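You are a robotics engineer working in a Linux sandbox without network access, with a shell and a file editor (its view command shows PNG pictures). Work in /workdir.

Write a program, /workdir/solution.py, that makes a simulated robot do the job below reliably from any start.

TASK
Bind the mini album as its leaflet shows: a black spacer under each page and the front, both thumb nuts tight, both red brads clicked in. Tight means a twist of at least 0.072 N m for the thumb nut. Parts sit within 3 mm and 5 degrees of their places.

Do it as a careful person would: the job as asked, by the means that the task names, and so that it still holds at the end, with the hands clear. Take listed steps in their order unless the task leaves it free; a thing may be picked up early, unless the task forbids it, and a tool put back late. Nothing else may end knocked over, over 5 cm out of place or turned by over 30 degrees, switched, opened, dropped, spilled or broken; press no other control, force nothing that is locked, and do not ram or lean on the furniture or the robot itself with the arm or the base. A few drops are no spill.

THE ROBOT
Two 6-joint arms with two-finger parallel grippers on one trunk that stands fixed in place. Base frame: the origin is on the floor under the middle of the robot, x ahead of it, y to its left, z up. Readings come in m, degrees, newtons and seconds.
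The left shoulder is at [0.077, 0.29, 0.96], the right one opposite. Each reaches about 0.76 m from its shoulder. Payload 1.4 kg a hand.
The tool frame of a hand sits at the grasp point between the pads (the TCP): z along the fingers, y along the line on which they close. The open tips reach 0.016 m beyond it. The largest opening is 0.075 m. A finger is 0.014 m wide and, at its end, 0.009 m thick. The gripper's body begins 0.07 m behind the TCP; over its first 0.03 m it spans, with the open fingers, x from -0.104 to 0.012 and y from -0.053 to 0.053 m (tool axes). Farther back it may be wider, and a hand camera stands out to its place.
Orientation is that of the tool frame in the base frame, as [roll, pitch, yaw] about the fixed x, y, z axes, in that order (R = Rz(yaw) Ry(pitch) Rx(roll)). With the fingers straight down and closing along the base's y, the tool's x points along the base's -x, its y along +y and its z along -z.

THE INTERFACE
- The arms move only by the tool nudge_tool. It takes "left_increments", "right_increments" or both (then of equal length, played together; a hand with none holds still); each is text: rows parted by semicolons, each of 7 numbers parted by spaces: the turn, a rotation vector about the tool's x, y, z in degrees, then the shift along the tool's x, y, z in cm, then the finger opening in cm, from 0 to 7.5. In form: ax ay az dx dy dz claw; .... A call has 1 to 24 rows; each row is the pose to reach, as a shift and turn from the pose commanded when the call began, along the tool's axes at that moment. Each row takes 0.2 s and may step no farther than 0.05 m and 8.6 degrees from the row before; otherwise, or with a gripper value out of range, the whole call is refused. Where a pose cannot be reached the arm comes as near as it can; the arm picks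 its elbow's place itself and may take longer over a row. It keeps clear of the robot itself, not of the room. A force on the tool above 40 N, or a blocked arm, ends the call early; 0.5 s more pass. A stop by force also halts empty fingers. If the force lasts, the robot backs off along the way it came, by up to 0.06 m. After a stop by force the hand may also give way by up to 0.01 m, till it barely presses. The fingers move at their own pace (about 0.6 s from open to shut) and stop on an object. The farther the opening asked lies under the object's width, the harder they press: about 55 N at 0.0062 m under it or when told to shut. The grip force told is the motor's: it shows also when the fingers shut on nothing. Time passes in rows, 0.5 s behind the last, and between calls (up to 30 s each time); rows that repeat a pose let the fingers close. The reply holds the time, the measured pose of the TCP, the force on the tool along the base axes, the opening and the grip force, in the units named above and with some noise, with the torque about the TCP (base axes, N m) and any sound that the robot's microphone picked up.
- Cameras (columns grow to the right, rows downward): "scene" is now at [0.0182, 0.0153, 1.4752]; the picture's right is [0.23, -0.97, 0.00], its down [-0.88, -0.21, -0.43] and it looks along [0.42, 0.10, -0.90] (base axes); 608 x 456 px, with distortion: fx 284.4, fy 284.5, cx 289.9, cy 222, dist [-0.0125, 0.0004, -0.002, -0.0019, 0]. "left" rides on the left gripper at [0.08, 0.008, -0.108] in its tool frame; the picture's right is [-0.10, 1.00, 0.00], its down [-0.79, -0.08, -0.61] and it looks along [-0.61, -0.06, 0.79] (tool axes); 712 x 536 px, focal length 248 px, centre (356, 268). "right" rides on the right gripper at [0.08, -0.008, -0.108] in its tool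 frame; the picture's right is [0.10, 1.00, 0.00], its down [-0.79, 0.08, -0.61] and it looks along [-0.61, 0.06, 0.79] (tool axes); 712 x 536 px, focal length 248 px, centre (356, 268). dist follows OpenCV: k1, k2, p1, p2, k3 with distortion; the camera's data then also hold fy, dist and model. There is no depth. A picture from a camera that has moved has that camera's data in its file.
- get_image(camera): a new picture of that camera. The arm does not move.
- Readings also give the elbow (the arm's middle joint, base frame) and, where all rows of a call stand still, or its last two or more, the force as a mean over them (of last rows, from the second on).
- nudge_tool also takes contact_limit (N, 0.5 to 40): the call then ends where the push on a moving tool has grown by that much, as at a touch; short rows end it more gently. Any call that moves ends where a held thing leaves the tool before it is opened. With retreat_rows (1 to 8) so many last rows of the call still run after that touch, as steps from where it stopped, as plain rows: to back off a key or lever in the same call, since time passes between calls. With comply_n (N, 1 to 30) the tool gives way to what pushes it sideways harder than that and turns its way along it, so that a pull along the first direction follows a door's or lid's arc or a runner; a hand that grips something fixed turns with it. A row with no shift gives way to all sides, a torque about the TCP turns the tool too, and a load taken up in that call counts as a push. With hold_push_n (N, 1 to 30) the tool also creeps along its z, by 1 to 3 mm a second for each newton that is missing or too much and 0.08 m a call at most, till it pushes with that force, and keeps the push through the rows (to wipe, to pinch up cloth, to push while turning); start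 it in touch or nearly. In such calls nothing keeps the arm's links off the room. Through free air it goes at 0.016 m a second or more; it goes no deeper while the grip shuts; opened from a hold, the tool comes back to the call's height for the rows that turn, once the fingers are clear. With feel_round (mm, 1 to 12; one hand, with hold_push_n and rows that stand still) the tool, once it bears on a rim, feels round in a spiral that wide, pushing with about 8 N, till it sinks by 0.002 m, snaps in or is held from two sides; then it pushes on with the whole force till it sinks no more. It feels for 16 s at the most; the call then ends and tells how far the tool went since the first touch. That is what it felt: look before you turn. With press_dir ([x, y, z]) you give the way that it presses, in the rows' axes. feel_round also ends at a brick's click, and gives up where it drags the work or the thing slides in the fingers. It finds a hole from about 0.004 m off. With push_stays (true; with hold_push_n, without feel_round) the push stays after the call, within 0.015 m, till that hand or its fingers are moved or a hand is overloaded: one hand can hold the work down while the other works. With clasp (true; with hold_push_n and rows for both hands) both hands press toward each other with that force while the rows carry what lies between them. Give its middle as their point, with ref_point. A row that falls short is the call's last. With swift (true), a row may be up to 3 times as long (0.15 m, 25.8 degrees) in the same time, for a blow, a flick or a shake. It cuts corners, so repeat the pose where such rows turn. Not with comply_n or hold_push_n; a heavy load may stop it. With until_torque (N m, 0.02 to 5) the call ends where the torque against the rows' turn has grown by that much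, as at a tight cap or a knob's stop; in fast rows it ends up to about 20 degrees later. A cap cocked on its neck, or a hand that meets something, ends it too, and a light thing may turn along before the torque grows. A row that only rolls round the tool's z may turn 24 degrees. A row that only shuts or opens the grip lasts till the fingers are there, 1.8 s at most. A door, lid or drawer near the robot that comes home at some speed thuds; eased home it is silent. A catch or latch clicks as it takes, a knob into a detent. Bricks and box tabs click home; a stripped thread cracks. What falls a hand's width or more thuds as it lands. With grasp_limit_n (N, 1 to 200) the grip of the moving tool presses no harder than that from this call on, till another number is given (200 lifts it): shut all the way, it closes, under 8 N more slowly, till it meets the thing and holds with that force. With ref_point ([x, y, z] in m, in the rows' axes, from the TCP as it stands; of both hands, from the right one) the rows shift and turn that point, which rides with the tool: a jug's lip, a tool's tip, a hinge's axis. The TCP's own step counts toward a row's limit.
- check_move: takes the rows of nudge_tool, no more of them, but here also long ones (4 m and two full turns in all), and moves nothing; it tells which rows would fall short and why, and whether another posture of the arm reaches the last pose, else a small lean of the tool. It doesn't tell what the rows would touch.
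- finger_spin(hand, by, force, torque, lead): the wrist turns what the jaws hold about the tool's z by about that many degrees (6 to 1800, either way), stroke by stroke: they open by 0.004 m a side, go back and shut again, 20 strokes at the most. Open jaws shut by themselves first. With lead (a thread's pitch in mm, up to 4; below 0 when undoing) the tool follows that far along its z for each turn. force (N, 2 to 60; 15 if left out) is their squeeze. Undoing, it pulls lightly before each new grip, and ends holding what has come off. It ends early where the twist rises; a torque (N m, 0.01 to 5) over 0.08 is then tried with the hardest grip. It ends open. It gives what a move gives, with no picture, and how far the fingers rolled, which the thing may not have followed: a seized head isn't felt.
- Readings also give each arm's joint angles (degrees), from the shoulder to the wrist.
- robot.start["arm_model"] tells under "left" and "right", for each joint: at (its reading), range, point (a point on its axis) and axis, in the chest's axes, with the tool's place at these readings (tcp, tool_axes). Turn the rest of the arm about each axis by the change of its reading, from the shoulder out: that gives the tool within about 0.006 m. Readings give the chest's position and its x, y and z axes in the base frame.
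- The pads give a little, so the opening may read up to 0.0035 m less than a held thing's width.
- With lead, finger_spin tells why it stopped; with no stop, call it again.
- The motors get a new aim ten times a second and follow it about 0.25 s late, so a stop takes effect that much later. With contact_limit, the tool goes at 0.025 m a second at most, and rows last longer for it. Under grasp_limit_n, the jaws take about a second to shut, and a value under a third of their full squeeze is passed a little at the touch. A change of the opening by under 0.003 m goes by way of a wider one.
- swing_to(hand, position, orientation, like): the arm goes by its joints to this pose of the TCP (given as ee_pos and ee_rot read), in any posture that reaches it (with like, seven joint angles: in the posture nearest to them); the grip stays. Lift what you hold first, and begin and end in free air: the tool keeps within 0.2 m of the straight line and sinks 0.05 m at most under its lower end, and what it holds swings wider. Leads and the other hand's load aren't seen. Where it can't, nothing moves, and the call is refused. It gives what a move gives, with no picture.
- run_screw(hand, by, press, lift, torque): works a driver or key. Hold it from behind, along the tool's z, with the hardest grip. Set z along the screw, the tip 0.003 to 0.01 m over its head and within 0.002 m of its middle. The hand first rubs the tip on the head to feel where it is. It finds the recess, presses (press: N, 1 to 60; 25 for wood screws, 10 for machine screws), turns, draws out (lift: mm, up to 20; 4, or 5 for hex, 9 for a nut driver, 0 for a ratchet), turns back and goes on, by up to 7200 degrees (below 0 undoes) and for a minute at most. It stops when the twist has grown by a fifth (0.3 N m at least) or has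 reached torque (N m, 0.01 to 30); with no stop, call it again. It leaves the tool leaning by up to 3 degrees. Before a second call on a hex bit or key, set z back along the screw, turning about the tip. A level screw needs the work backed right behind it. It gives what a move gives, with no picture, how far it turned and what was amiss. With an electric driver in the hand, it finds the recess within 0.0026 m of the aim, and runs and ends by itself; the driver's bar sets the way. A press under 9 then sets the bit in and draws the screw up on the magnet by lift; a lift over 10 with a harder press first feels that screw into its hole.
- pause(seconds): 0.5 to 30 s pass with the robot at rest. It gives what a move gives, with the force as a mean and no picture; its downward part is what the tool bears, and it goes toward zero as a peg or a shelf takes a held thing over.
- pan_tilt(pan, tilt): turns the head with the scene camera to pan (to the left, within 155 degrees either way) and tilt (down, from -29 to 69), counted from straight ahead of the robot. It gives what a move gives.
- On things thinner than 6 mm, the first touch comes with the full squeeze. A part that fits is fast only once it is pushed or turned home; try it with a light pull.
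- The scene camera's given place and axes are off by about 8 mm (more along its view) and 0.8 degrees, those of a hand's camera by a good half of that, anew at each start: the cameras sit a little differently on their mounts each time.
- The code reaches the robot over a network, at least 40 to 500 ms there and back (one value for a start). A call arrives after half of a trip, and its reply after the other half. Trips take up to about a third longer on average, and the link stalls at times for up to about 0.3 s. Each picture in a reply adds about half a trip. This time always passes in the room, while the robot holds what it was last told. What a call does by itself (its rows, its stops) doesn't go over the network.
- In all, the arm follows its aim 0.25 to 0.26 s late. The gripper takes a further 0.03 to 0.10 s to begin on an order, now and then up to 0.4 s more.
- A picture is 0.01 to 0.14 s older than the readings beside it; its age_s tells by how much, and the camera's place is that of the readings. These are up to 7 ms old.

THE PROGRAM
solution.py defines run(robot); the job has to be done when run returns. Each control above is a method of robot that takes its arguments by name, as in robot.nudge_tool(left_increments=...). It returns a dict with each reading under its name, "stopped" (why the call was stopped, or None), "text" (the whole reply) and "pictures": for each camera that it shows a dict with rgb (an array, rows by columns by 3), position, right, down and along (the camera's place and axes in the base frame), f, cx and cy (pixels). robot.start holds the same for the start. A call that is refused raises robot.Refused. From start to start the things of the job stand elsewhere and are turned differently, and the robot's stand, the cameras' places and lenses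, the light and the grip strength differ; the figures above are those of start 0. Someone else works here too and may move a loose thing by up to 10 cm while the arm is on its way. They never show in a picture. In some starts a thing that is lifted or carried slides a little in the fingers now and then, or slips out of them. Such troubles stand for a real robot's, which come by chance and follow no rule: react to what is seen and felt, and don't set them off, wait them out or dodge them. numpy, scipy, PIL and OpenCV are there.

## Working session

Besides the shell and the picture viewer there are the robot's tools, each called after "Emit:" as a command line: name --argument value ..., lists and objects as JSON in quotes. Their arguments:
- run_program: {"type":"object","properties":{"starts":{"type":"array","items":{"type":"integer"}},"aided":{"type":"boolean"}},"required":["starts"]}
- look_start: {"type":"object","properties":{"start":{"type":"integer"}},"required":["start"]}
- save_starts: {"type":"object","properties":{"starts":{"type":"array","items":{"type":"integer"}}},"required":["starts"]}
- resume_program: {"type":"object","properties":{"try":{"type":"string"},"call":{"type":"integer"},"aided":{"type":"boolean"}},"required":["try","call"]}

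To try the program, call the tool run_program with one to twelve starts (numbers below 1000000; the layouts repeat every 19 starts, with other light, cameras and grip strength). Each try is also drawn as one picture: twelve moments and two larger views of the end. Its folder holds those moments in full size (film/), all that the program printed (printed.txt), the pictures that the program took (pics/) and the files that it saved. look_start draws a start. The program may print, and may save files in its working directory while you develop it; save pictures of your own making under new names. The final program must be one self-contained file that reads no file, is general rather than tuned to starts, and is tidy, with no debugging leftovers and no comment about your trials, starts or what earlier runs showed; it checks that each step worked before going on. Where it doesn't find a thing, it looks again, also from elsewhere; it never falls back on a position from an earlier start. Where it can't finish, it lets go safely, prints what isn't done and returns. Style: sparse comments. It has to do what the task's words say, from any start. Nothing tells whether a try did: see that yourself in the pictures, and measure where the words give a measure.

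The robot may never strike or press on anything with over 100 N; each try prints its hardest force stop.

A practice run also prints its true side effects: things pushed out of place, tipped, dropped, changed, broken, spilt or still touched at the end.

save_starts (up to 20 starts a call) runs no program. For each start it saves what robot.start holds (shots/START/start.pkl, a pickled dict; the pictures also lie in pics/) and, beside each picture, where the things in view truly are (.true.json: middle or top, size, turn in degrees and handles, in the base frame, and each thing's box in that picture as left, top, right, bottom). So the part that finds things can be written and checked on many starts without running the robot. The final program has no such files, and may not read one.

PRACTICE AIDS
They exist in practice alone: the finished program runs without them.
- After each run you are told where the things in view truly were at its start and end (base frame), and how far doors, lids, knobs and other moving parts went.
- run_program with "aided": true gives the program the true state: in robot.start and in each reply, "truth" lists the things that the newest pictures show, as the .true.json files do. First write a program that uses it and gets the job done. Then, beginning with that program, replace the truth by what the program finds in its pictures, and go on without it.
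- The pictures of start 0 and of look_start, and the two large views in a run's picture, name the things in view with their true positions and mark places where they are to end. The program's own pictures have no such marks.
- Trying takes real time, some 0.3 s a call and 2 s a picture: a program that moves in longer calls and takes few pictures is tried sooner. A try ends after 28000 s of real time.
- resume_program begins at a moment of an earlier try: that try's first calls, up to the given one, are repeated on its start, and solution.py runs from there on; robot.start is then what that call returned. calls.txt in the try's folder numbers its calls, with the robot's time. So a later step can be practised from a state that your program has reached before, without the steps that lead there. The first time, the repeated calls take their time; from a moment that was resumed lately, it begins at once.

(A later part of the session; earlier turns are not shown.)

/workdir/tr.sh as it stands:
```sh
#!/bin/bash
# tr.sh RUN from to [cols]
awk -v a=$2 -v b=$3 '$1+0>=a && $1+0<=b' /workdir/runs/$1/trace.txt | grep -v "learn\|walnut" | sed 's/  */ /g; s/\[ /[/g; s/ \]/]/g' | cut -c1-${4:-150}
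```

```bash
cd /workdir; cat src/b_vision.py
```

```text
# ---------------------------------------------------------------- the parts (mm; z = 0 is the top face)

COLOURS = dict(
    table=(1, 1, 1), blue=(.63, 1, 1.25), green=(.28, .6, .51), red=(1.25, .32, .28), cream=(1.65, 1.53, 1.31),
    black=(.26, .245, .275), label=(1.5, 1.5, 1.42), kraft=(1.25, .98, .62), walnut=(.88, .66, .51),
    pine=(1.15, .9, .64), brass=(.95, .72, .27), photo=(1.05, 1.13, 1.05), hole=(.15, .14, .13))

# A convex solid or flat mark. Its outline is sought where `colour` ends (side 1) or where `around` ends (side -1).
Shape = namedtuple('Shape', 'points colour side around weight')


def shape(points, colour, side=1, around=None, weight=1.0):
    return Shape(np.asarray(points, float) * MM, colour, side, around, weight)


def placed(shapes, T, weight=1.0):
    return [s._replace(points=apply(T, s.points), weight=s.weight * weight) for s in shapes]


def box(x0, x1, y0, y1, z0, z1, bevel=0.0):
    flat = [(x, y) for x in (x0, x1) for y in (y0 + bevel, y1 - bevel)]
    flat += [(x, y) for x in (x0 + bevel, x1 - bevel) for y in (y0, y1)] if bevel else []
    return [(x, y, z) for x, y in flat for z in {z0, z1}]


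def lathe(x, y, profile):
    angles = np.arange(24) * np.pi / 12
    return [(x + r * np.cos(a), y + r * np.sin(a), z) for r, z in profile for a in angles]


HALF_LENGTH, HALF_WIDTH, HOLE_X, HOLE_Y = 62.45, 29.0, 40.0, 20.5
BRAD_X, BRAD_Y = 49.0, -13.0
CARD, STRIP, COVER = 2.0, 4.0, 3.0
PANEL, PANEL_WIDTH, PANEL_Y = 3.7, 33.85, -7.975
POST, HOLDER_DEPTH = 39.3, 14.3
BLOCK, BLOCK_X, BRAD_HEIGHT, PIN = 10.0, 25.0, 9.8, 5.0
TIP = 16.0


def holes(x, y, radius, around):
    return [shape(lathe(s * x, y, [(radius, 0)]), 'hole', -1, around, 2.0) for s in (-1, 1)]


def plate(half_length, half_width, thickness, colour):
    """The whole plate and its top face, since the edges of both show."""
    return [shape(box(-half_length, half_length, -half_width, half_width, z, 0), colour) for z in (-thickness, 0)]


def panel(colour):
    return shape(box(-33.85, 33.85, PANEL_Y - PANEL_WIDTH / 2, PANEL_Y + PANEL_WIDTH / 2, 0, PANEL), 'photo', -1, colour, 0.5)


def page_model(colour):
    return [*plate(HALF_LENGTH, HALF_WIDTH, CARD, colour), *holes(HOLE_X, HOLE_Y, 3, colour), panel(colour)]


def front_model():
    return [*plate(HALF_LENGTH, 28.85, COVER, 'black'),
            shape(box(-HALF_LENGTH, HALF_LENGTH, 11.3, 28.85, 0, 0), 'green'),
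            shape(box(-35.2, 35.2, -23.25, 5.05, 0, 0, 2.7), 'label'),
            *holes(HOLE_X, 20.4, 2.95, 'green'), *holes(BRAD_X, BRAD_Y, 2.2, 'black')]


def spacer_model():
    return [*plate(62.2, 7.9, STRIP, 'black'), *holes(HOLE_X, 0, 3, 'black')]


def posts(foot):
    profile = [(2.25, foot), (2.5, POST - 1.6), (1.2, POST)]
    return [shape(lathe(s * HOLE_X, HOLE_Y, profile), 'brass', weight=2.0) for s in (-1, 1)]


def back_model():
    layers = ((1.8, -3.05), (.55, -3.6), (0, -4.85), (0, 1.3 - HOLDER_DEPTH), (1.3, -HOLDER_DEPTH))
    holder = [p for i, z in layers for p in box(i - 77.5, 77.5 - i, i - 44, 44 - i, z, z, 1.4 - .6 * i)]
    return [shape(holder, 'walnut', 1, 'table'),
            shape(box(-HALF_LENGTH, HALF_LENGTH, -HALF_WIDTH, HALF_WIDTH, 0, 0), 'kraft'), panel('kraft')]


def nut_model():
    return [shape(lathe(0, 0, [(9, 0), (9, 10.8), (5.4, 13.3)]), 'brass')]


def brad_model():
    return [shape(lathe(0, 0, [(7.1, 0), (7.1, 8), (4.6, BRAD_HEIGHT)]), 'red')]


def block_model(brads):
    pegs = [s for x in (-BLOCK_X, BLOCK_X)[:brads] for s in placed(brad_model(), pose((x * MM, 0, 0)))]
    return plate(40, 15, BLOCK, 'pine') + pegs


def gripper_model(width):
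    """Fingers and body in the tool frame; only the fingertips are true enough to measure by."""
    tip = box(-5.9, 5.9, 0, 2.65, TIP, TIP) + box(-27.2, 6.2, 0, 7.2, -11, -11)
    root = box(-26, 7, 0, 8, -9, -9) + box(-55, -55, 0, 20, -60, -47) + box(2, 12, 0, 27, -68, -58) + [(2, 31, -50)]
    fingers = [shape((np.array(part) + (0, width / 2 / MM + .2, 0)) * (1, s, 1), 'black', side)
               for part, side in ((tip, 1), (root, 0)) for s in (-1, 1)]
    return fingers + [shape(box(-104, 14, -53, 53, -100, -70), 'black', 0)]


# ---------------------------------------------------------------- pictures

def tone(rgb):
    """Brightness and two hues, scaled so that a distance of 1 is a usual scatter of one material."""
    g = np.log(np.asarray(rgb, np.float32) + .15)
    hue = g[..., ::2] - g[..., 1:2]
    hue /= np.sqrt(1 + (hue ** 2).sum(-1, keepdims=True) / .36)
    return np.concatenate([g.mean(-1, keepdims=True) / .3, hue / .11], -1)


TONES = {name: tone(rgb) for name, rgb in COLOURS.items()}


def fill_hull(mask, pixels, grow=0):
    hull = cv2.convexHull(np.round(np.clip(pixels, -2000, 2000) * 8).astype(np.int32))
    cv2.fillConvexPoly(mask, hull, 1, shift=3)
    if grow:
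        cv2.polylines(mask, [hull], True, 1, 2 * grow, shift=3)


def camera_of(picture):
    axes = np.array([picture['right'], picture['down'], picture['along']], float).T
    return pose(picture['position'], Rotation.from_matrix(axes).as_rotvec())


class View:
    """A picture with its camera's pose, in colours relative to the grey of the table."""

    def __init__(self, picture, camera):
        self.picture = picture
        self.raw = np.asarray(picture['rgb'], np.float32)
        self.camera, self.link = camera, None
        self.f = np.array([picture['f'], picture.get('fy', picture['f'])])
        self.centre = np.array([picture['cx'], picture['cy']], float)
        self.dist = picture.get('dist')
        self.hidden = np.zeros(self.raw.shape[:2], np.uint8)
        self.grey = np.full(3, 120, np.float32)
        self.rgb = self.raw / self.grey

    def pixels(self, points):
        """Pixels of points given in the camera's frame."""
        q = points[..., :2] / np.maximum(points[..., 2:], 1e-3)
        if self.dist is not None:
            k1, k2, p1, p2, k3 = self.dist
            x, y = np.moveaxis(np.clip(q, -2.5, 2.5), -1, 0)
            r = x * x + y * y
            q = np.stack([x * k + 2 * p1 * x * y + p2 * (r + 2 * x * x),
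                          y * k + 2 * p2 * x * y + p1 * (r + 2 * y * y)], -1)
        return q * self.f + self.centre

    def project(self, points):
        return self.pixels(apply(inv(self.camera), points))

    def sample(self, pixels):
        """Colours at a grid of pixels, and whether they can be seen."""
        u = np.asarray(pixels, np.float32)
        rgb = cv2.remap(self.rgb, u, None, cv2.INTER_CUBIC, borderMode=cv2.BORDER_REPLICATE)
        return np.maximum(rgb, 0), cv2.remap(self.hidden, u, None, cv2.INTER_NEAREST, borderValue=1) == 0

    def hide(self, shapes, T, grow=2):
        for s in shapes:
            fill_hull(self.hidden, self.project(apply(T, s.points)), grow)

    def plan(self, centre, radius, step):
        """The level plane through centre as seen from above: colours, visibility and points."""
        ticks = np.arange(-int(radius / step), int(radius / step) + 1) * step
        x, y = np.meshgrid(ticks, ticks)
        points = np.dstack([x, y, 0 * x]) + centre
        return (*self.sample(self.project(points)), points)

    def balance(self, centre, radius, usual=None):
        """Takes the commonest grey round a place for the table's; not one far from the usual, if that is known."""
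        self.grey = self.grey if usual is None else usual
        self.rgb = self.raw / self.grey
        rgb, seen, _ = self.plan(centre, radius, radius / 50)
        rgb = rgb[seen]
        t = tone(rgb)
        least, most, tinge = (.45, 9, 2.2) if usual is None else (.7, 1.35, .7)
        grey = (abs(t[:, 1:]).max(1) < tinge) & (rgb.mean(1) > least) & (rgb.mean(1) < most)
        if grey.sum() > 100:
            rgb, t = rgb[grey], t[grey] * (1.5, 2.5, 2.5)
            seeds = t[::max(len(t) // 150, 1)]
            near = ((t[None] - seeds[:, None]) ** 2).sum(-1) < 1
            self.grey = self.grey * np.median(rgb[near[near.sum(1).argmax()]], axis=0)
            self.rgb = self.raw / self.grey
        return self


# ---------------------------------------------------------------- finding and measuring

Fit = namedtuple('Fit', 'T info score seen')


def outline(view, shapes, T):
    """Points on the visible outlines (in the model's frame), with their outward normals in the picture."""
    covered = view.hidden.copy()
    found = []
    for s in reversed(shapes):
        u = view.pixels(apply(T, s.points))
        a = cv2.convexHull(u.astype(np.float32), returnPoints=False).ravel()
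        if s.side and len(a) > 2:
            b = np.roll(a, -1)
            length = norm(u[b] - u[a], axis=1) + 1e-9
            ends = np.r_[0, np.cumsum(length)]
            at = np.linspace(0, ends[-1], int(np.clip(ends[-1] / 2.5, 14, 400)), endpoint=False)
            k = np.searchsorted(ends, at, 'right') - 1
            part = ((at - ends[k]) / length[k])[:, None]
            points = s.points[a[k]] * (1 - part) + s.points[b[k]] * part
            along = ((u[b] - u[a]) / length[:, None])[k]
            normals = along[:, ::-1] * (1, -1)
            normals *= np.sign((normals * (u[a[k]] - u.mean(0))).sum(1))[:, None] * s.side
            v = view.pixels(apply(T, points)).astype(np.float32)
            free = cv2.remap(covered, v[None], None, cv2.INTER_NEAREST, borderValue=1)[0] == 0
            found.append((s, points[free], normals[free]))
        fill_hull(covered, u, 1)
    return found


def trace(view, s, pixels, normals, reach):
    """How far along each normal the shape's edge lies, and how sure that is."""
    steps = np.arange(-reach - 2, reach + 2.1, .5)
    rgb, seen = view.sample(pixels[:, None] + steps[:, None] * normals[:, None])
    rgb = uniform_filter1d(rgb, 3, axis=0, mode='nearest') if len(rgb) > 30 else rgb
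    slope = norm(rgb[:, 5:-3] - rgb[:, 3:-5], axis=-1)
    inside, outside = tone(rgb[:, :-8]), tone(rgb[:, 8:])
    own = TONES[s.colour if s.side > 0 else s.around]
    own = (own + np.median(inside[:, :len(steps) // 2 - 4].reshape(-1, 3), axis=0)) / 2
    like = [1 / (1 + (((t - own) * (.7, 1, 1)) ** 2).sum(-1) / 3) for t in (inside, outside)]
    strength = np.minimum(slope / (rgb[:, 4:-4].mean(-1) + .2), .35) + .1 * slope
    alone = s.side > 0 and s.around is not None
    score = strength * like[0] * np.clip((4 if alone else 2) * (like[0] - like[1]) + (not alone), .05, 1.5)
    score *= np.exp(-(steps[4:-4] / reach) ** 2) * seen[:, :-8] * seen[:, 8:]
    peak = (slope[:, 1:-1] >= slope[:, :-2]) & (slope[:, 1:-1] >= slope[:, 2:])
    score = score[:, 1:-1] * peak
    row, k = np.arange(len(rgb)), score.argmax(1)
    a, b, c = slope[row, k], slope[row, k + 1], slope[row, k + 2]
    offset = steps[k + 5] + .25 * (a - c) / np.minimum(a - 2 * b + c, -1e-6)
    return offset, np.clip((score[row, k] - .03) / .15, 0, 1)


def fit(view, shapes, start, sigma, reaches=(5, 4, 3, 2, 1.5)):
    """Moves a model from `start` (give or take sigma, along its own axes) onto the edges in the picture."""
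    base = inv(view.camera) @ start
    x = np.zeros(6)
    info, score, seen = np.zeros((6, 6)), 0.0, 0
    for reach in reaches:
        T = base @ pose(x[:3], x[3:])
        rows = []
        for s, points, normals in outline(view, shapes, T):
            if len(points) > 2:
                u = view.pixels(apply(T, points))
                offset, sure = trace(view, s, u, normals, reach)
                rows.append(np.c_[points, normals, offset, sure, np.full(len(u), s.weight)])
        if not rows:
            break
        points, normals, offset, sure, weight = np.split(np.vstack(rows), [3, 5, 6, 7], axis=1)
        offset, sure, weight = offset.ravel(), sure.ravel(), weight.ravel()
        u = view.pixels(apply(T, points))
        J = np.stack([((view.pixels(apply(T @ pose(d[:3], d[3:]), points)) - u) * normals).sum(1)
                      for d in np.eye(6) * 1e-5], 1) / 1e-5
        step = np.zeros(6)
        for width in (1.5 * reach, reach, max(.7 * reach, 1.3), max(.5 * reach, 1.3)):
            miss = offset - J @ step
            w = sure * weight * np.maximum(1 - (miss / width) ** 2, 0) ** 2
            info = J.T @ (J * w[:, None])
            step = np.linalg.solve(info + np.diag(sigma ** -2.0), J.T @ (w * offset) - x / sigma ** 2)
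        x = twist(pose(x[:3], x[3:]) @ pose(step[:3], step[3:]))
        score, seen = np.average((sure > .3) & (abs(miss) < 1), weights=weight), len(u)
    return Fit(start @ pose(x[:3], x[3:]), info, score, seen)


def paint(shapes, yaw, step, n):
    """A model's top view, 2n + 1 cells wide: a mask for each of its colours, and one for what borders on them."""
    top = np.full((2 * n + 1, 2 * n + 1), -1)
    for k, s in enumerate(shapes):
        mask = np.zeros(top.shape, np.uint8)
        fill_hull(mask, apply(level((0, 0, 0), yaw), s.points)[:, :2] / step + n)
        top[mask > 0] = k
    names = sorted({s.colour for s in shapes if s.side > 0})
    masks = {name: np.isin(top, [k for k, s in enumerate(shapes) if s.colour == name]) for name in names}
    body = sum(masks.values()).astype(np.uint8)
    return masks, cv2.dilate(body, np.ones((5, 5), np.uint8)) - body


def search(view, shapes, centre, radius, yaws, count=1, step=2 * MM, apart=20 * MM):
    """Level poses near centre at which the model's top view matches the picture, best first."""
    size = max(norm(s.points[:, :2], axis=1).max() for s in shapes) + 6 * MM
    rgb, seen, points = view.plan(centre, radius + size, step)
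    tones = tone(rgb)
    likeness = {name: np.where(seen, 1 / (1 + (((tones - TONES[name]) * (.8, 1, 1)) ** 2).sum(-1) / 4) - .4, 0).astype(np.float32)
                for name in {s.colour for s in shapes if s.side > 0}}
    best, best_yaw = np.full(seen.shape, -9.0), np.zeros(seen.shape)
    for yaw in yaws:
        masks, rim = paint(shapes, yaw, step, int(size / step))
        whole = sum(np.sqrt(mask.sum()) for mask in masks.values())
        total = 0
        for name, mask in masks.items():
            kernel = mask / np.sqrt(max(mask.sum(), 1)) / whole - .4 * rim / rim.sum() * (name == shapes[0].colour)
            total = total + cv2.filter2D(likeness[name], -1, kernel.astype(np.float32), borderType=cv2.BORDER_CONSTANT)
        best_yaw[total > best] = yaw
        best = np.maximum(best, total)
    best[norm(points - centre, axis=-1) > radius] = -9
    found = []
    for _ in range(count):
        k = np.unravel_index(best.argmax(), best.shape)
        found.append((best[k], level(points[k], best_yaw[k])))
        best[norm(points - points[k], axis=-1) < apart] = -9
    return found


def agreement(view, shapes, T):
    """The share of its area in which the picture bears out a model's colour, for the worst of its colours."""
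    n = int(max(norm(s.points[:, :2], axis=1).max() for s in shapes) / MM) + 1
    shares = [1.0]
    for name, mask in paint(shapes, 0, MM, n)[0].items():
        y, x = np.nonzero(cv2.erode(mask.astype(np.uint8), np.ones((5, 5), np.uint8)))
        height = max(s.points[:, 2].max() for s in shapes if s.colour == name)
        rgb, seen = view.sample(view.project(apply(T, np.c_[(x - n) * MM, (y - n) * MM, 0 * x + .7 * height]))[None])
        shares.append(np.mean(norm((tone(rgb[seen]) - TONES[name]) * (.5, 1, 1), axis=-1) < 1.8) if seen.any() else 0)
    return min(shares)


def hue(rgb):
    rgb = np.asarray(rgb) + .04
    return np.log(rgb[..., ::2] / rgb[..., 1:2])


def lock_on(view, shapes, T, shifts):
    """The shifted pose at which a small coloured thing covers most of its hue, and the share that it covers."""
    points = apply(T, shapes[0].points)
    mask = np.zeros_like(view.hidden)
    fill_hull(mask, view.project(points))
    inside = np.argwhere(mask)[:, ::-1]
    if len(inside) < 12:
        return T, 0.0
    inside = inside[np.linspace(0, len(inside) - 1, min(len(inside), 400)).astype(int)]
    moves = view.project(points.mean(0) + shifts) - view.project(points.mean(0))
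    rgb, seen = view.sample(inside + moves[:, None])
    own = hue(COLOURS[shapes[0].colour])
    along, across = np.moveaxis(hue(rgb) @ np.c_[own, own[::-1] * (1, -1)] / (own @ own), -1, 0)
    like = np.clip((along - .4) / .3, 0, 1) * np.clip((.75 - abs(across)) / .3, 0, 1)
    k = ((like - .5) * seen).sum(1).argmax()
    return moved(T, shifts[k]), (like * seen)[k].sum() / max(seen[k].sum(), len(inside) / 4)


def sideways(radius):
    ticks = np.linspace(-radius, radius, 19)
    return np.array([(x, y, 0) for x in ticks for y in ticks])


def upward(least, most):
    return np.outer(np.arange(least, most, .25 * MM), (0, 0, 1))


def gauge(view, shapes, T):
    """Measures a small thing's direction, and its distance by its size; also gives the share that has its hue."""
    middle = apply(T, shapes[0].points).mean(0)
    along = middle - view.camera[:3, 3]
    right = np.cross(view.camera[:3, 1], along)
    axes = np.c_[right, np.cross(along, right), along]
    frame = pose(middle)
    frame[:3, :3] = axes / norm(axes, axis=0)
    guess, share = lock_on(view, shapes, T, sideways(6 * MM) @ frame[:3, :3].T)
    starts = [moved(frame, (guess - T)[:3, 3]) @ pose((0, 0, depth * MM)) for depth in (0, -9, 9)]
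    fits = [fit(view, placed(shapes, inv(frame) @ T), start, spread(2, 8, .2, .1), (3, 3, 2, 1.5, 1.5)) for start in starts]
    best = best_of(fits)
    place = np.mean([f.T[:3, 3] for f in fits if f.score > best.score - .06], axis=0)
    return best._replace(T=moved(T, place - middle)), share


def table_round(view, shapes, T):
    """Near 1 where bare table shows round a thing, as it does not round a picture of it."""
    way = np.c_[np.cos(ALL_ROUND), np.sin(ALL_ROUND), 0 * ALL_ROUND]
    ring = way / abs(way).max(1)[:, None] * (np.ptp(shapes[0].points, axis=0) / 2 + 14 * MM)
    rgb, seen = view.sample(view.project(apply(T, ring))[None])
    grey = norm((tone(rgb[seen]) - TONES['table']) * (.7, 1, 1), axis=-1) < .8
    return np.clip((grey.sum() + 1) / (seen.sum() + 1) / .4, .15, 1)


def spot(view, shapes, centre, radius, count, on_table):
    """Places where a thing may lie, each with its merit."""
    size = np.ptp(shapes[0].points, axis=0)
    lift = shapes[0].points[:, 2].max() / 2
    yaws, step = (np.arange(0, 360, 9) * DEG, 3 * MM) if size[0] > 1.5 * size[1] else ([0], 2 * MM)
    matches = search(view, shapes, centre + (0, 0, lift), radius, yaws, 8 * count, step, 34 * MM)
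    matches = [(score * (table_round(view, shapes, T) if on_table else 1), T) for score, T in matches]
    places = []
    for score, T in sorted(matches, key=lambda match: -match[0])[:count]:
        found = fit(view, shapes, moved(T, (0, 0, -lift)), spread(5, 2, .3, 5), (5, 4, 3, 2, 1.5))
        places.append((score * found.score * (.15 + agreement(view, shapes, found.T)), found.T))
    return places


def measure(view, shapes, guess, radius=0.0, turn=12):
    """A fit from the guess, or from the best match within radius and so many degrees of it."""
    if radius:
        yaws = yaw_of(guess) + np.arange(-turn, turn + 1, 4) * DEG
        guess = search(view, shapes, guess[:3, 3], radius, yaws)[0][1]
        guess = fit(view, shapes, guess, spread(6, 8, 3, 4), (12, 10, 8, 6, 4, 3)).T
    return fit(view, shapes, guess, spread(3, 3, 1.5, 2), (7, 5, 4, 3, 2, 1.5))


def settle(view, shapes, found):
    """Tries a fit again from close by, since it may have caught on an edge next to the right one."""
    for shift in np.vstack([np.diag([3.5, 3.5, 5]), -np.diag([3.5, 3.5, 5])])[[0, 3, 1, 4, 2, 5]] * MM:
        if .4 < found.score < .95:
            other = fit(view, shapes, found.T @ pose(shift), spread(3, 3, 1.5, 2), (4, 3, 2, 1.5))
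            found = other if other.score > found.score + .03 and other.seen > .85 * found.seen else found
    return found


def best_of(fits):
    return max(fits, key=lambda f: f.score)
```

View /workdir/runs/024_start89/o071.jpg

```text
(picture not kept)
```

```bash
cd /workdir; sed 's/  */ /g; s/\[ /[/g; s/ \]/]/g' runs/024_start90/trace.txt | awk '$1+0>=542' | grep "DROP\|plan\|find ->\|sight ->\|TROUBLE\|DRAG\|HOME\|take ->\|grip -> w [0-9]*\.[0-9] f [2-5]" | cut -c1-110 | head -60
```

```text
 542 ==== DROP cream 12
 542 bind TROUBLE dropped
 552 find -> [418.4 325. 756.2] yaw -133.6 lean 0.0
 552 bring_home ==== HOME
 552 plan -> None
 552 plan -> cream w34 cost 15 left grip [0. -8. 15.] tilt 0
 562 sight -> False [418.4 325. 756.2] yaw -133.6 lean 0.0
 562 take -> False
 590 find -> [711.2 66.5 757.2] yaw 18.4 lean 0.0
 590 bring_home ==== HOME
 590 plan -> None
 590 plan -> None
 590 plan -> None
 590 plan -> None
 590 drag ==== DRAG
 590 plan -> None
 590 drag TROUBLE the cream lies out of reach
 590 bring_home TROUBLE the cream lies out of reach
 590 bind TROUBLE the cream lies out of reach
 629 find -> [655.8 107.3 756.7] yaw -127.2 lean 0.0
 629 bring_home ==== HOME
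 629 plan -> None
 629 plan -> None
 629 plan -> None
 629 plan -> None
 629 drag ==== DRAG
 629 plan -> None
 629 drag TROUBLE the cream lies out of reach
 629 bring_home TROUBLE the cream lies out of reach
 629 bind TROUBLE the cream lies out of reach
 669 find -> [476.8 371.6 756.9] yaw 39.6 lean 0.0
 669 bring_home ==== HOME
 669 plan -> None
 669 plan -> cream w34 cost 16 left grip [-3. -8. 16.] tilt 10
 679 go TROUBLE the left arm was stopped: stopped in row 4 (left hand): the force on the tool passed its limit
 679 take TROUBLE the left arm was stopped: stopped in row 4 (left hand): the force on the tool passed its lim
 679 bring_home TROUBLE the left arm was stopped: stopped in row 4 (left hand): the force on the tool passed i
 679 bind TROUBLE the left arm was stopped: stopped in row 4 (left hand): the force on the tool passed its lim
 697 find -> [491.4 231.6 755.9] yaw 134.0 lean 0.0
 697 bring_home ==== HOME
 697 plan -> None
 697 plan -> cream w34 cost 9 left grip [3. -8. 16.] tilt 10
 704 sight -> False [491.4 231.6 755.9] yaw 134.0 lean 0.0
 704 take -> False
 754 find -> None
 797 find -> None
 840 find -> None
 883 find -> None
 926 find -> None
 968 find -> None
 1011 find -> None
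 1054 find -> None
 1096 find -> None
 1138 find -> None
 1181 find -> None
 1223 find -> None
 1266 find -> None
 1309 find -> None
 1352 find -> None
 1394 find -> None
```

```bash
cd /workdir; ./tr.sh 024_start90 540 563 140 | head -20; ls runs/024_start90/pics | head -3;
```

```text
 542 grip -> w 0.0 f 10.6
 542 ==== DROP cream 12
 542 bind TROUBLE dropped
 542 recover cream
 543 go -> [404. -78. 836.] x1 off [0.1 0.27 -1.41] [-0.16 0.16 -0.05] F [0.8, -0.1, -1.3] w 0.0
 543 recover -> None
 543 find cream
 546 go -> [331. -127. 902.] x1 off [-1.62 -0.08 1.83] [0.14 -0.31 0.54] F [-1.1, -1.6, -2.4] w 75.0
 546 TRUE back [0.7 -0.7 18.] y-45 t0
 548 o078 cream 0.49 131 [1.43 -0.87 0.73 0.04 0.07 -0.71] (4 fits)
 548 go -> [296. -86. 902.] x1 off [0.99 0.77 0.26] [0.19 -0.02 -0.24] F [0.4, 0.0, -0.4] w 75.0
 548 TRUE back [0.7 -0.7 18.] y-45 t0
 552 o079 cream 0.45 228 [2.52 -3.67 0.48 0.01 0.1 0.7] (4 fits)
 552 go -> [230. -367. 994.] x1 off [-0.73 -1.82 2.29] [-0.8 -0.38 -0.16] F [-2.9, 2.6, -3.7] w 75.0
 552 o080 cream 0.31 96 [1.24 -4.72 -0.29 -0.01 -0.02 1.43] (4 fits)
 552 find -> [418.4 325. 756.2] yaw -133.6 lean 0.0
 552 bind ==== cream call 303
 552 bring_home ==== HOME
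 552 plan -> None
 552 plan -> cream w34 cost 15 left grip [0. -8. 15.] tilt 0
000_left.json
000_left.png
000_right.json
```

View /workdir/runs/024_start90/o078.jpg

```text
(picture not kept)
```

```bash
cd /workdir; f(){ sed 's/  */ /g; s/\[ /[/g; s/ \]/]/g' runs/024_start$1/trace.txt | awk -v a=$2 -v b=$3 '$1+0>=a&&$1+0<=b' | grep "DROP\|plan\|find ->\|sight ->\|go TROUBLE\|play TROUBLE\|DRAG\|HOME\|take ->\|grip -> w [0-9]*\.[0-9] f [2-5]\|play ->\|seated" | cut -c1-130; }; f 91 422 470; echo; f 93 390 530 | head -50
```

```text
 422 ==== DROP red 19
 429 find -> [361.9 -45.6 768.3] yaw -45.7 lean 0.0
 429 bring_home ==== HOME
 429 plan -> red w34 cost 11 right grip [-5. -8. 16.] tilt 20
 434 sight -> True [362.4 -44.1 768.8] yaw -45.1 lean 0.5
 436 sight -> True [361.3 -43.4 768.5] yaw -45.0 lean 0.2
 441 play -> None off [0.55 -0.6 0.62] [0.05 0.05 -0.3] F [0.0, -0.4, 1.0] M [0.04, -0.04, 0.0] w 42.4 f 1.5 
 443 grip -> w 32.5 f 45.7
 443 take -> True
 452 go TROUBLE the right arm was stopped: stopped in row 4 (right hand): the held thing left the tool; the commanded pose is now 
 456 find -> [590. -203.3 755.9] yaw 40.4 lean 0.0
 456 plan -> red w58 cost 11 right grip [-5. 0. 13.] tilt 20
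 460 sight -> True [590.3 -200.9 755.7] yaw 40.6 lean 0.9
 462 sight -> True [590.4 -200.5 756.1] yaw 40.6 lean 0.9
 466 grip -> w 56.6 f 45.8
 466 take -> True

 390 ==== DROP red 6
 393 find -> [524.5 -137.3 777.6] yaw 10.6 lean 0.0
 393 bring_home ==== HOME
 393 plan -> red w34 cost 9 right grip [-5. -8. 16.] tilt 20
 395 sight -> True [524.3 -136.5 778.2] yaw 10.5 lean 0.9
 398 sight -> True [523.6 -135.9 778.8] yaw 10.6 lean 0.7
 403 play -> None off [-1.89 -2.71 -1.05] [-0.37 0.18 0.21] F [1.5, -0.1, 2.7] M [0.06, 0.0, -0.02] w 42.5 f 1.5 
 404 grip -> w 36.9 f 44.5
 404 take -> True
 418 go TROUBLE the right arm was stopped: stopped in row 4 (right hand): the force on the tool passed its limit at 40 N (the read
 424 plan -> red w58 cost 8 right grip [-4. 0. 13.] tilt 15
 432 sight -> True [569.6 -197.8 771.2] yaw 36.5 lean 1.4
 433 sight -> True [569.3 -197.1 771.4] yaw 36.5 lean 1.0
 444 find -> [561. -192.4 771.1] yaw 36.0 lean 0.0
 447 plan -> red w58 cost 6 right grip [-3. 0. 12.] tilt 10
 452 sight -> True [564.3 -190.3 773.5] yaw 36.0 lean 0.7
 455 sight -> True [564.5 -190.8 773.6] yaw 35.9 lean 0.8
 462 grip -> w 0.0 f 44.0
 463 take -> False
 463 plan -> red w58 cost 7 right grip [-3. 0. 12.] tilt 10
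 464 sight -> True [566.5 -192.8 774.1] yaw 36.1 lean 0.6
 466 sight -> True [565.6 -192.7 773.2] yaw 36.1 lean 0.7
 472 grip -> w 0.0 f 44.0
 474 take -> False
 474 plan -> red w58 cost 7 right grip [-3. 0. 12.] tilt 10
 475 sight -> True [566.4 -192.9 774.2] yaw 36.1 lean 0.6
 478 sight -> True [565.7 -192.1 773.2] yaw 36.1 lean 0.7
 484 grip -> w 32.8 f 44.3
 485 take -> False
 485 plan -> red w58 cost 7 right grip [-3. 0. 12.] tilt 10
 488 sight -> True [567.7 -195. 774.] yaw 38.1 lean 0.7
 490 sight -> True [566.7 -194.2 773.] yaw 38.1 lean 0.9
 495 grip -> w 56.7 f 45.3
 502 grip -> w 32.4 f 44.8
 504 take -> False
 504 plan -> red w58 cost 7 right grip [-3. 0. 12.] tilt 10
 505 sight -> True [567. -193.8 774.] yaw 37.5 lean 0.9
 508 sight -> True [566.2 -192.9 773.2] yaw 37.6 lean 1.0
 519 grip -> w 56.7 f 44.6
 530 grip -> w 56.7 f 44.7
 530 take -> True
```

```bash
cd /workdir; ./tr.sh 024_start91 441 453 130; echo; ./tr.sh 024_start93 403 445 130 | head -40; ./tr.sh 024_start93 455 473 130
```

```text
 441 play -> None off [0.55 -0.6 0.62] [0.05 0.05 -0.3] F [0.0, -0.4, 1.0] M [0.04, -0.04, 0.0] w 42.4 f 1.5 
 443 grip -> w 32.5 f 45.7
 443 take -> True
 444 go -> [353. -45. 799.] x1 off [0.92 0.13 2.69] [0.26 -0.13 -0.4] F [-0.5, 0.4, -1.5] w 32.5
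 446 go -> [354. -45. 825.] x1 off [-0.03 -0.14 -0.86] [0.06 -0.06 -0.17] F [-1.0, -0.7, -0.7] w 32.5
 450 go -> [593. -210. 825.] x1 off [0.13 1.54 -0.03] [-0.27 0.22 0.43] F [-10.5, -1.7, -2.1] w 32.5
 452 TEXT stopped in row 4 (right hand): the held thing left the tool; the commanded pose is now the measured one
 452 STOPPED stopped in row 4 (right hand): the held thing left the tool; the commanded pose is now the measured one
 452 go TROUBLE the right arm was stopped: stopped in row 4 (right hand): the held thing left the tool; the commanded pose is now 
 452 bring_home TROUBLE the right arm was stopped: stopped in row 4 (right hand): the held thing left the tool; the commanded pose
 452 bind TROUBLE the right arm was stopped: stopped in row 4 (right hand): the held thing left the tool; the commanded pose is no
 452 recover red

 403 play -> None off [-1.89 -2.71 -1.05] [-0.37 0.18 0.21] F [1.5, -0.1, 2.7] M [0.06, 0.0, -0.02] w 42.5 f 1.5 
 404 grip -> w 36.9 f 44.5
 404 take -> True
 406 go -> [517. -145. 808.] x1 off [-0.68 0.41 0.5] [-0.26 -0.06 0.4] F [0.2, -0.1, -0.9] w 36.9
 407 go -> [516. -144. 843.] x1 off [-0.61 0.13 0.13] [-0.01 0.01 0.] F [0.3, -0.8, -1.0] w 36.9
 409 go -> [603. -204. 843.] x1 off [1.2 -1.61 0.85] [0.29 -0.19 -0.42] F [-3.5, -0.6, -1.1] w 36.9
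 411 go -> [603. -204. 803.] x1 off [-1.04 -0.36 -1.71] [0.02 0.22 0.15] F [-2.2, 0.7, 0.2] w 36.9
 414 o057 red 0.77 322 [0.09 1.76 0.97 -10.51 -0.22 1.2] (3 fits)
 414 go -> [592. -209. 789.] x2 off [0.59 -0.15 -1.04] [0.31 0.28 -0.11] F [-0.6, 0.3, 2.0] w 36.9
 415 grip -> w 43.3 f 0.8
 416 go -> [590. -209. 812.] x1 off [-3.63 -0.56 -5.69] [-0.16 0.9 -0.07] F [-10.4, -2.3, 1.0] w 42.7
 416 true_up ==== TRUEUP
 418 TEXT stopped in row 4 (right hand): the force on the tool passed its limit at 40 N (the readings are from after the stop); th
 418 STOPPED stopped in row 4 (right hand): the force on the tool passed its limit at 40 N (the readings are from after the stop);
 418 go TROUBLE the right arm was stopped: stopped in row 4 (right hand): the force on the tool passed its limit at 40 N (the read
 418 find_back TROUBLE the right arm was stopped: stopped in row 4 (right hand): the force on the tool passed its limit at 40 N (t
 418 true_up TROUBLE the right arm was stopped: stopped in row 4 (right hand): the force on the tool passed its limit at 40 N (the
 418 recover red
 420 grip -> w 43.0 f 0.0
 421 go -> [562. -214. 855.] x1 off [7.16 0.96 3.28] [0.17 -1.68 -0.01] F [4.4, 0.8, 0.3] w 43.0
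 421 recover -> [588.2 -195.5 773.5] yaw 41.4 lean 0.7
 421 true_up ==== TRUEUP
 424 go -> [411. 3. 880.] x1 off [-2.6 3.64 9.92] [1.15 0.05 0.35] F [3.5, 3.2, 2.4] w 74.8
 424 TRUE back [0.7 0.7 18.] y-45 t0
 424 o058 kraft 0.85 404 [-0.11 -0.1 0.06 -0.01 -0.25 -0.05] (9 fits)
 424 find_back -> ==== back None
 424 TRUE back [0.7 0.7 18.] y-45 t0
 424 o059 kraft 0.86 398 [0.79 3.81 2.39 -0.13 -0.19 -0.3] (9 fits)
 424 find_back -> ==== back [0.15 -0.31 0.84 -0.91 -0.25 -0.06]
 424 true_up -> ==== trued
 424 bind ==== red call 241
 424 plan -> red w58 cost 8 right grip [-4. 0. 13.] tilt 15
 430 go -> [585. -198. 843.] x2 off [1.99 0.6 3.2] [0.11 -0.41 -0.63] F [-3.8, -0.4, -0.7] w 74.8
 432 go -> [585. -198. 831.] x1 off [-2.22 0.5 -3.05] [0.22 0.22 0.37] F [-8.0, -1.8, -0.3] w 74.8
 432 o060 red 0.96 383 [-0.05 0.01 0.04 -0.12 0. 0.01] (2 fits)
 432 sight -> True [569.6 -197.8 771.2] yaw 36.5 lean 1.4
 433 go -> [566. -200. 798.] x1 off [0.46 -0.02 1.18] [-0.06 -0.09 0.04] F [4.5, 1.0, -1.3] w 74.8
 433 o061 red 0.86 400 [0.22 0.72 0.31 0.75 0.04 -0.04] (7 fits)
 433 sight -> True [569.3 -197.1 771.4] yaw 36.5 lean 1.0
 436 go -> [566. -199. 784.] x2 off [0.02 1.05 3.77] [0.36 0.03 -0.04] F [-0.4, 0.1, 4.3] w 74.8
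 455 go -> [562. -192. 800.] x2 off [1.88 0.68 1.54] [0.1 -0.54 0.03] F [-6.6, -2.0, 0.3] w 74.8
 455 o065 red 0.95 386 [-0.01 -0.01 -4.98 0. 0. 0.] (7 fits)
 455 sight -> True [564.5 -190.8 773.6] yaw 35.9 lean 0.8
 457 go -> [562. -192. 786.] x2 off [1.05 0.73 7.2] [0.19 0.05 -0.03] F [2.7, -0.6, 6.6] w 74.8
 462 grip -> w 0.0 f 44.0
 463 grip -> w 75.1 f 0.0
 463 take -> False
 463 bind ==== red call 268
 463 plan -> red w58 cost 7 right grip [-3. 0. 12.] tilt 10
 464 go -> [562. -192. 831.] x2 off [1.54 0.52 -3.09] [-0.06 -0.27 -0.12] F [-0.4, 0.2, -1.0] w 75.1
 464 o066 red 0.97 342 [-0.04 0.01 0.01 -0.07 -0. -0.] (2 fits)
 464 sight -> True [566.5 -192.8 774.1] yaw 36.1 lean 0.6
 466 go -> [564. -194. 800.] x1 off [-0.73 -0.78 -0.78] [0.07 0.18 0.08] F [-0.5, 0.3, -0.5] w 75.1
 466 o067 red 0.93 378 [-0.65 0.55 -0.9 -0.16 0.07 -0.04] (7 fits)
 466 sight -> True [565.6 -192.7 773.2] yaw 36.1 lean 0.7
 468 go -> [563. -194. 786.] x1 off [1.24 -0.23 7.84] [0.06 -0.19 -0.04] F [5.2, 0.5, 5.6] w 75.1
 472 grip -> w 0.0 f 44.0
```

```bash
cd /workdir; cat ed.py; cat lib.py; cat src/a_geom.py | sed -n 1,90p; cat an81.py | head -30
```

```text
def sub(f,a,b,n=1):
    s=open(f).read(); assert s.count(a)>=1,(f,a); assert n==0 or s.count(a)==n,(f,a,s.count(a)); open(f,'w').write(s.replace(a,b))
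def cut(f,a,b,new):
    s=open(f).read(); assert s.count(a)==1,(f,a,s.count(a)); i=s.index(a); j=s.index(b,i+len(a)) if b else len(s); open(f,'w').write(s[:i]+new+s[j:])
A='src/a_geom.py';B='src/b_vision.py';C='src/c_motion.py';D='src/d_task.py';E='src/e_knobs.py';Z='src/z_debug.py'
import glob,pickle,json
from scipy.optimize import least_squares
src=''.join(open(f).read() for f in sorted(glob.glob('/workdir/src/[a-y]_*.py')))
exec(compile(src,'sol','exec'))
np.set_printoptions(suppress=True,linewidth=200,precision=2)
from mont import mont
def cam_of(pic):
    T=np.eye(4);T[:3,:3]=Rotation.from_matrix(np.array([pic['right'],pic['down'],pic['along']]).T).as_matrix();T[:3,3]=pic['position'];return T
def draw(view,items,sc=3,pad=15):
    im=cv2.resize(np.clip(view.rgb[...,::-1]*125,0,255).astype('u1'),None,fx=sc,fy=sc,interpolation=cv2.INTER_CUBIC);U=[]
    hid=cv2.resize(view.hidden,None,fx=sc,fy=sc,interpolation=cv2.INTER_NEAREST)
    cv2.drawContours(im,cv2.findContours(hid,cv2.RETR_LIST,cv2.CHAIN_APPROX_NONE)[0],-1,(255,0,255),1)
    for shapes,T in items:
        C=inv(view.camera)@T
        for s,p,n in outline(view,shapes,C):
            if len(p)<3: continue
            u=view.pixels(apply(C,p));o,w=trace(view,s,u,n,2);U.append(u)
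            for a,b,c in zip(u,o,w): cv2.circle(im,tuple(np.round(((a+.5)*sc-.5)*4).astype(int)),3,(0,255,0) if c>.3 and abs(b)<1 else (0,0,255),-1,cv2.LINE_AA,2)
    if not U: return im[::sc,::sc]
    U=np.vstack(U);a=np.maximum(U.min(0)-pad,0).astype(int)*sc;b=(U.max(0)+pad).astype(int)*sc
    return im[a[1]:b[1],a[0]:b[0]]
"""Binds the mini album: spacers, pages and front onto the posts, then the thumb nuts and the brads."""
import re
from collections import namedtuple
from functools import lru_cache
from itertools import product

import cv2
import numpy as np
from scipy.ndimage import uniform_filter1d
from scipy.spatial.transform import Rotation

MM = 1e-3
DEG = np.pi / 180
norm = np.linalg.norm
inv = np.linalg.inv
ALL_ROUND = np.arange(0, 360, 6) * DEG


class Trouble(Exception):
    """A step did not work out."""


# ---------------------------------------------------------------- poses (4 x 4)

def pose(p=(0, 0, 0), turn=(0, 0, 0)):
    T = np.eye(4)
    T[:3, :3] = cv2.Rodrigues(np.asarray(turn, float))[0]
    T[:3, 3] = p
    return T


def level(p, yaw):
    return pose(p, (0, 0, yaw))


def apply(T, points):
    return np.asarray(points, float) @ T[:3, :3].T + T[:3, 3]


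def turn_of(T):
    sine = np.array([T[2, 1] - T[1, 2], T[0, 2] - T[2, 0], T[1, 0] - T[0, 1]]) / 2
    cosine = (T[0, 0] + T[1, 1] + T[2, 2] - 1) / 2
    if cosine < -.9:
        return Rotation.from_matrix(T[:3, :3]).as_rotvec()
    return sine / np.sinc(np.arctan2(norm(sine), cosine) / np.pi)


def twist(T):
    return np.r_[T[:3, 3], turn_of(T)]


def yaw_of(T):
    return np.arctan2(T[1, 0], T[0, 0])


def lean_of(T):
    return np.arccos(np.clip(T[2, 2], -1, 1))


def wrap(angle):
    return (angle + np.pi) % (2 * np.pi) - np.pi


def moved(T, shift):
    T = T.copy()
    T[:3, 3] += shift
    return T


def above(T, height):
    return moved(T, (0, 0, height))


def apart(A, B):
    return norm((A - B)[:2, 3])


def between(A, B, count):
    """Even steps from A up to B."""
    way = twist(inv(A) @ B)
    return [A @ pose(t * way[:3], t * way[3:]) for t in np.arange(1, count + 1) / count]


def hand_pose(p, heading, tilt=0.0):
    """Fingers down and leaning toward the heading, with the camera behind them."""
    return level(p, heading) @ pose(turn=(0, np.pi - tilt, 0))


def spread(xy, z, lean, yaw):
    return np.array([xy * MM, xy * MM, z * MM, lean * DEG, lean * DEG, yaw * DEG])
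from lib import *
import sys,os
from multiprocessing import Pool
def truth(n):
    out={}
    for f in glob.glob('/workdir/shots/%d/**/*true.json'%(n%19),recursive=True):
        d=json.load(open(f)); d=d['things'] if isinstance(d,dict) else d
        for t in d: out[(t['name'],tuple(t['centre']))]=1
    return [(k[0],np.array(k[1])) for k in out]
class R:
    def __init__(s,n,pic): s.start=pickle.load(open('shots/%d/start.pkl'%(n%19),'rb')); s.pic=pic
    def get_image(s,camera): return dict(pictures=dict(scene=s.pic))
    def pan_tilt(s,**k): pass
def make(d):
    n=int(d.split('start')[1]); f=sorted(glob.glob(d+'/pics/*scene.png'))[1]
    pic=json.load(open(f[:-4]+'.json')); pic['rgb']=cv2.imread(f)[...,::-1]
    job=Job(R(n,pic))
    for a in job.arms:
        a.parked=True; a.q=a.solve(a.chest@hand_pose((.25,.37 if a.side=='left' else -.37,.04),0),model=a.nominal)
    return n,job
def one(d):
    n,job=make(d)
    job.find_album()
    fix=level((.377,-.026,.76),-45*DEG)@inv(job.album)
    if abs(yaw_of(fix))>1: fix=level((.377,-.026,.76),135*DEG)@inv(job.album)
    tr=truth(n); out=[]
    for p in job.todo:
        if p.T is None: out.append('%s MISSING'%p.name); continue
        c=(fix@p.T)[:2,3]; key={'spacer':'spacer strip','front':'album front','nut':'thumb nut','brad':'berry brad'}.get(p.name,'album page')
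        e=min([norm(c-t[:2]) for nm,t in tr if nm==key]+[9])
```

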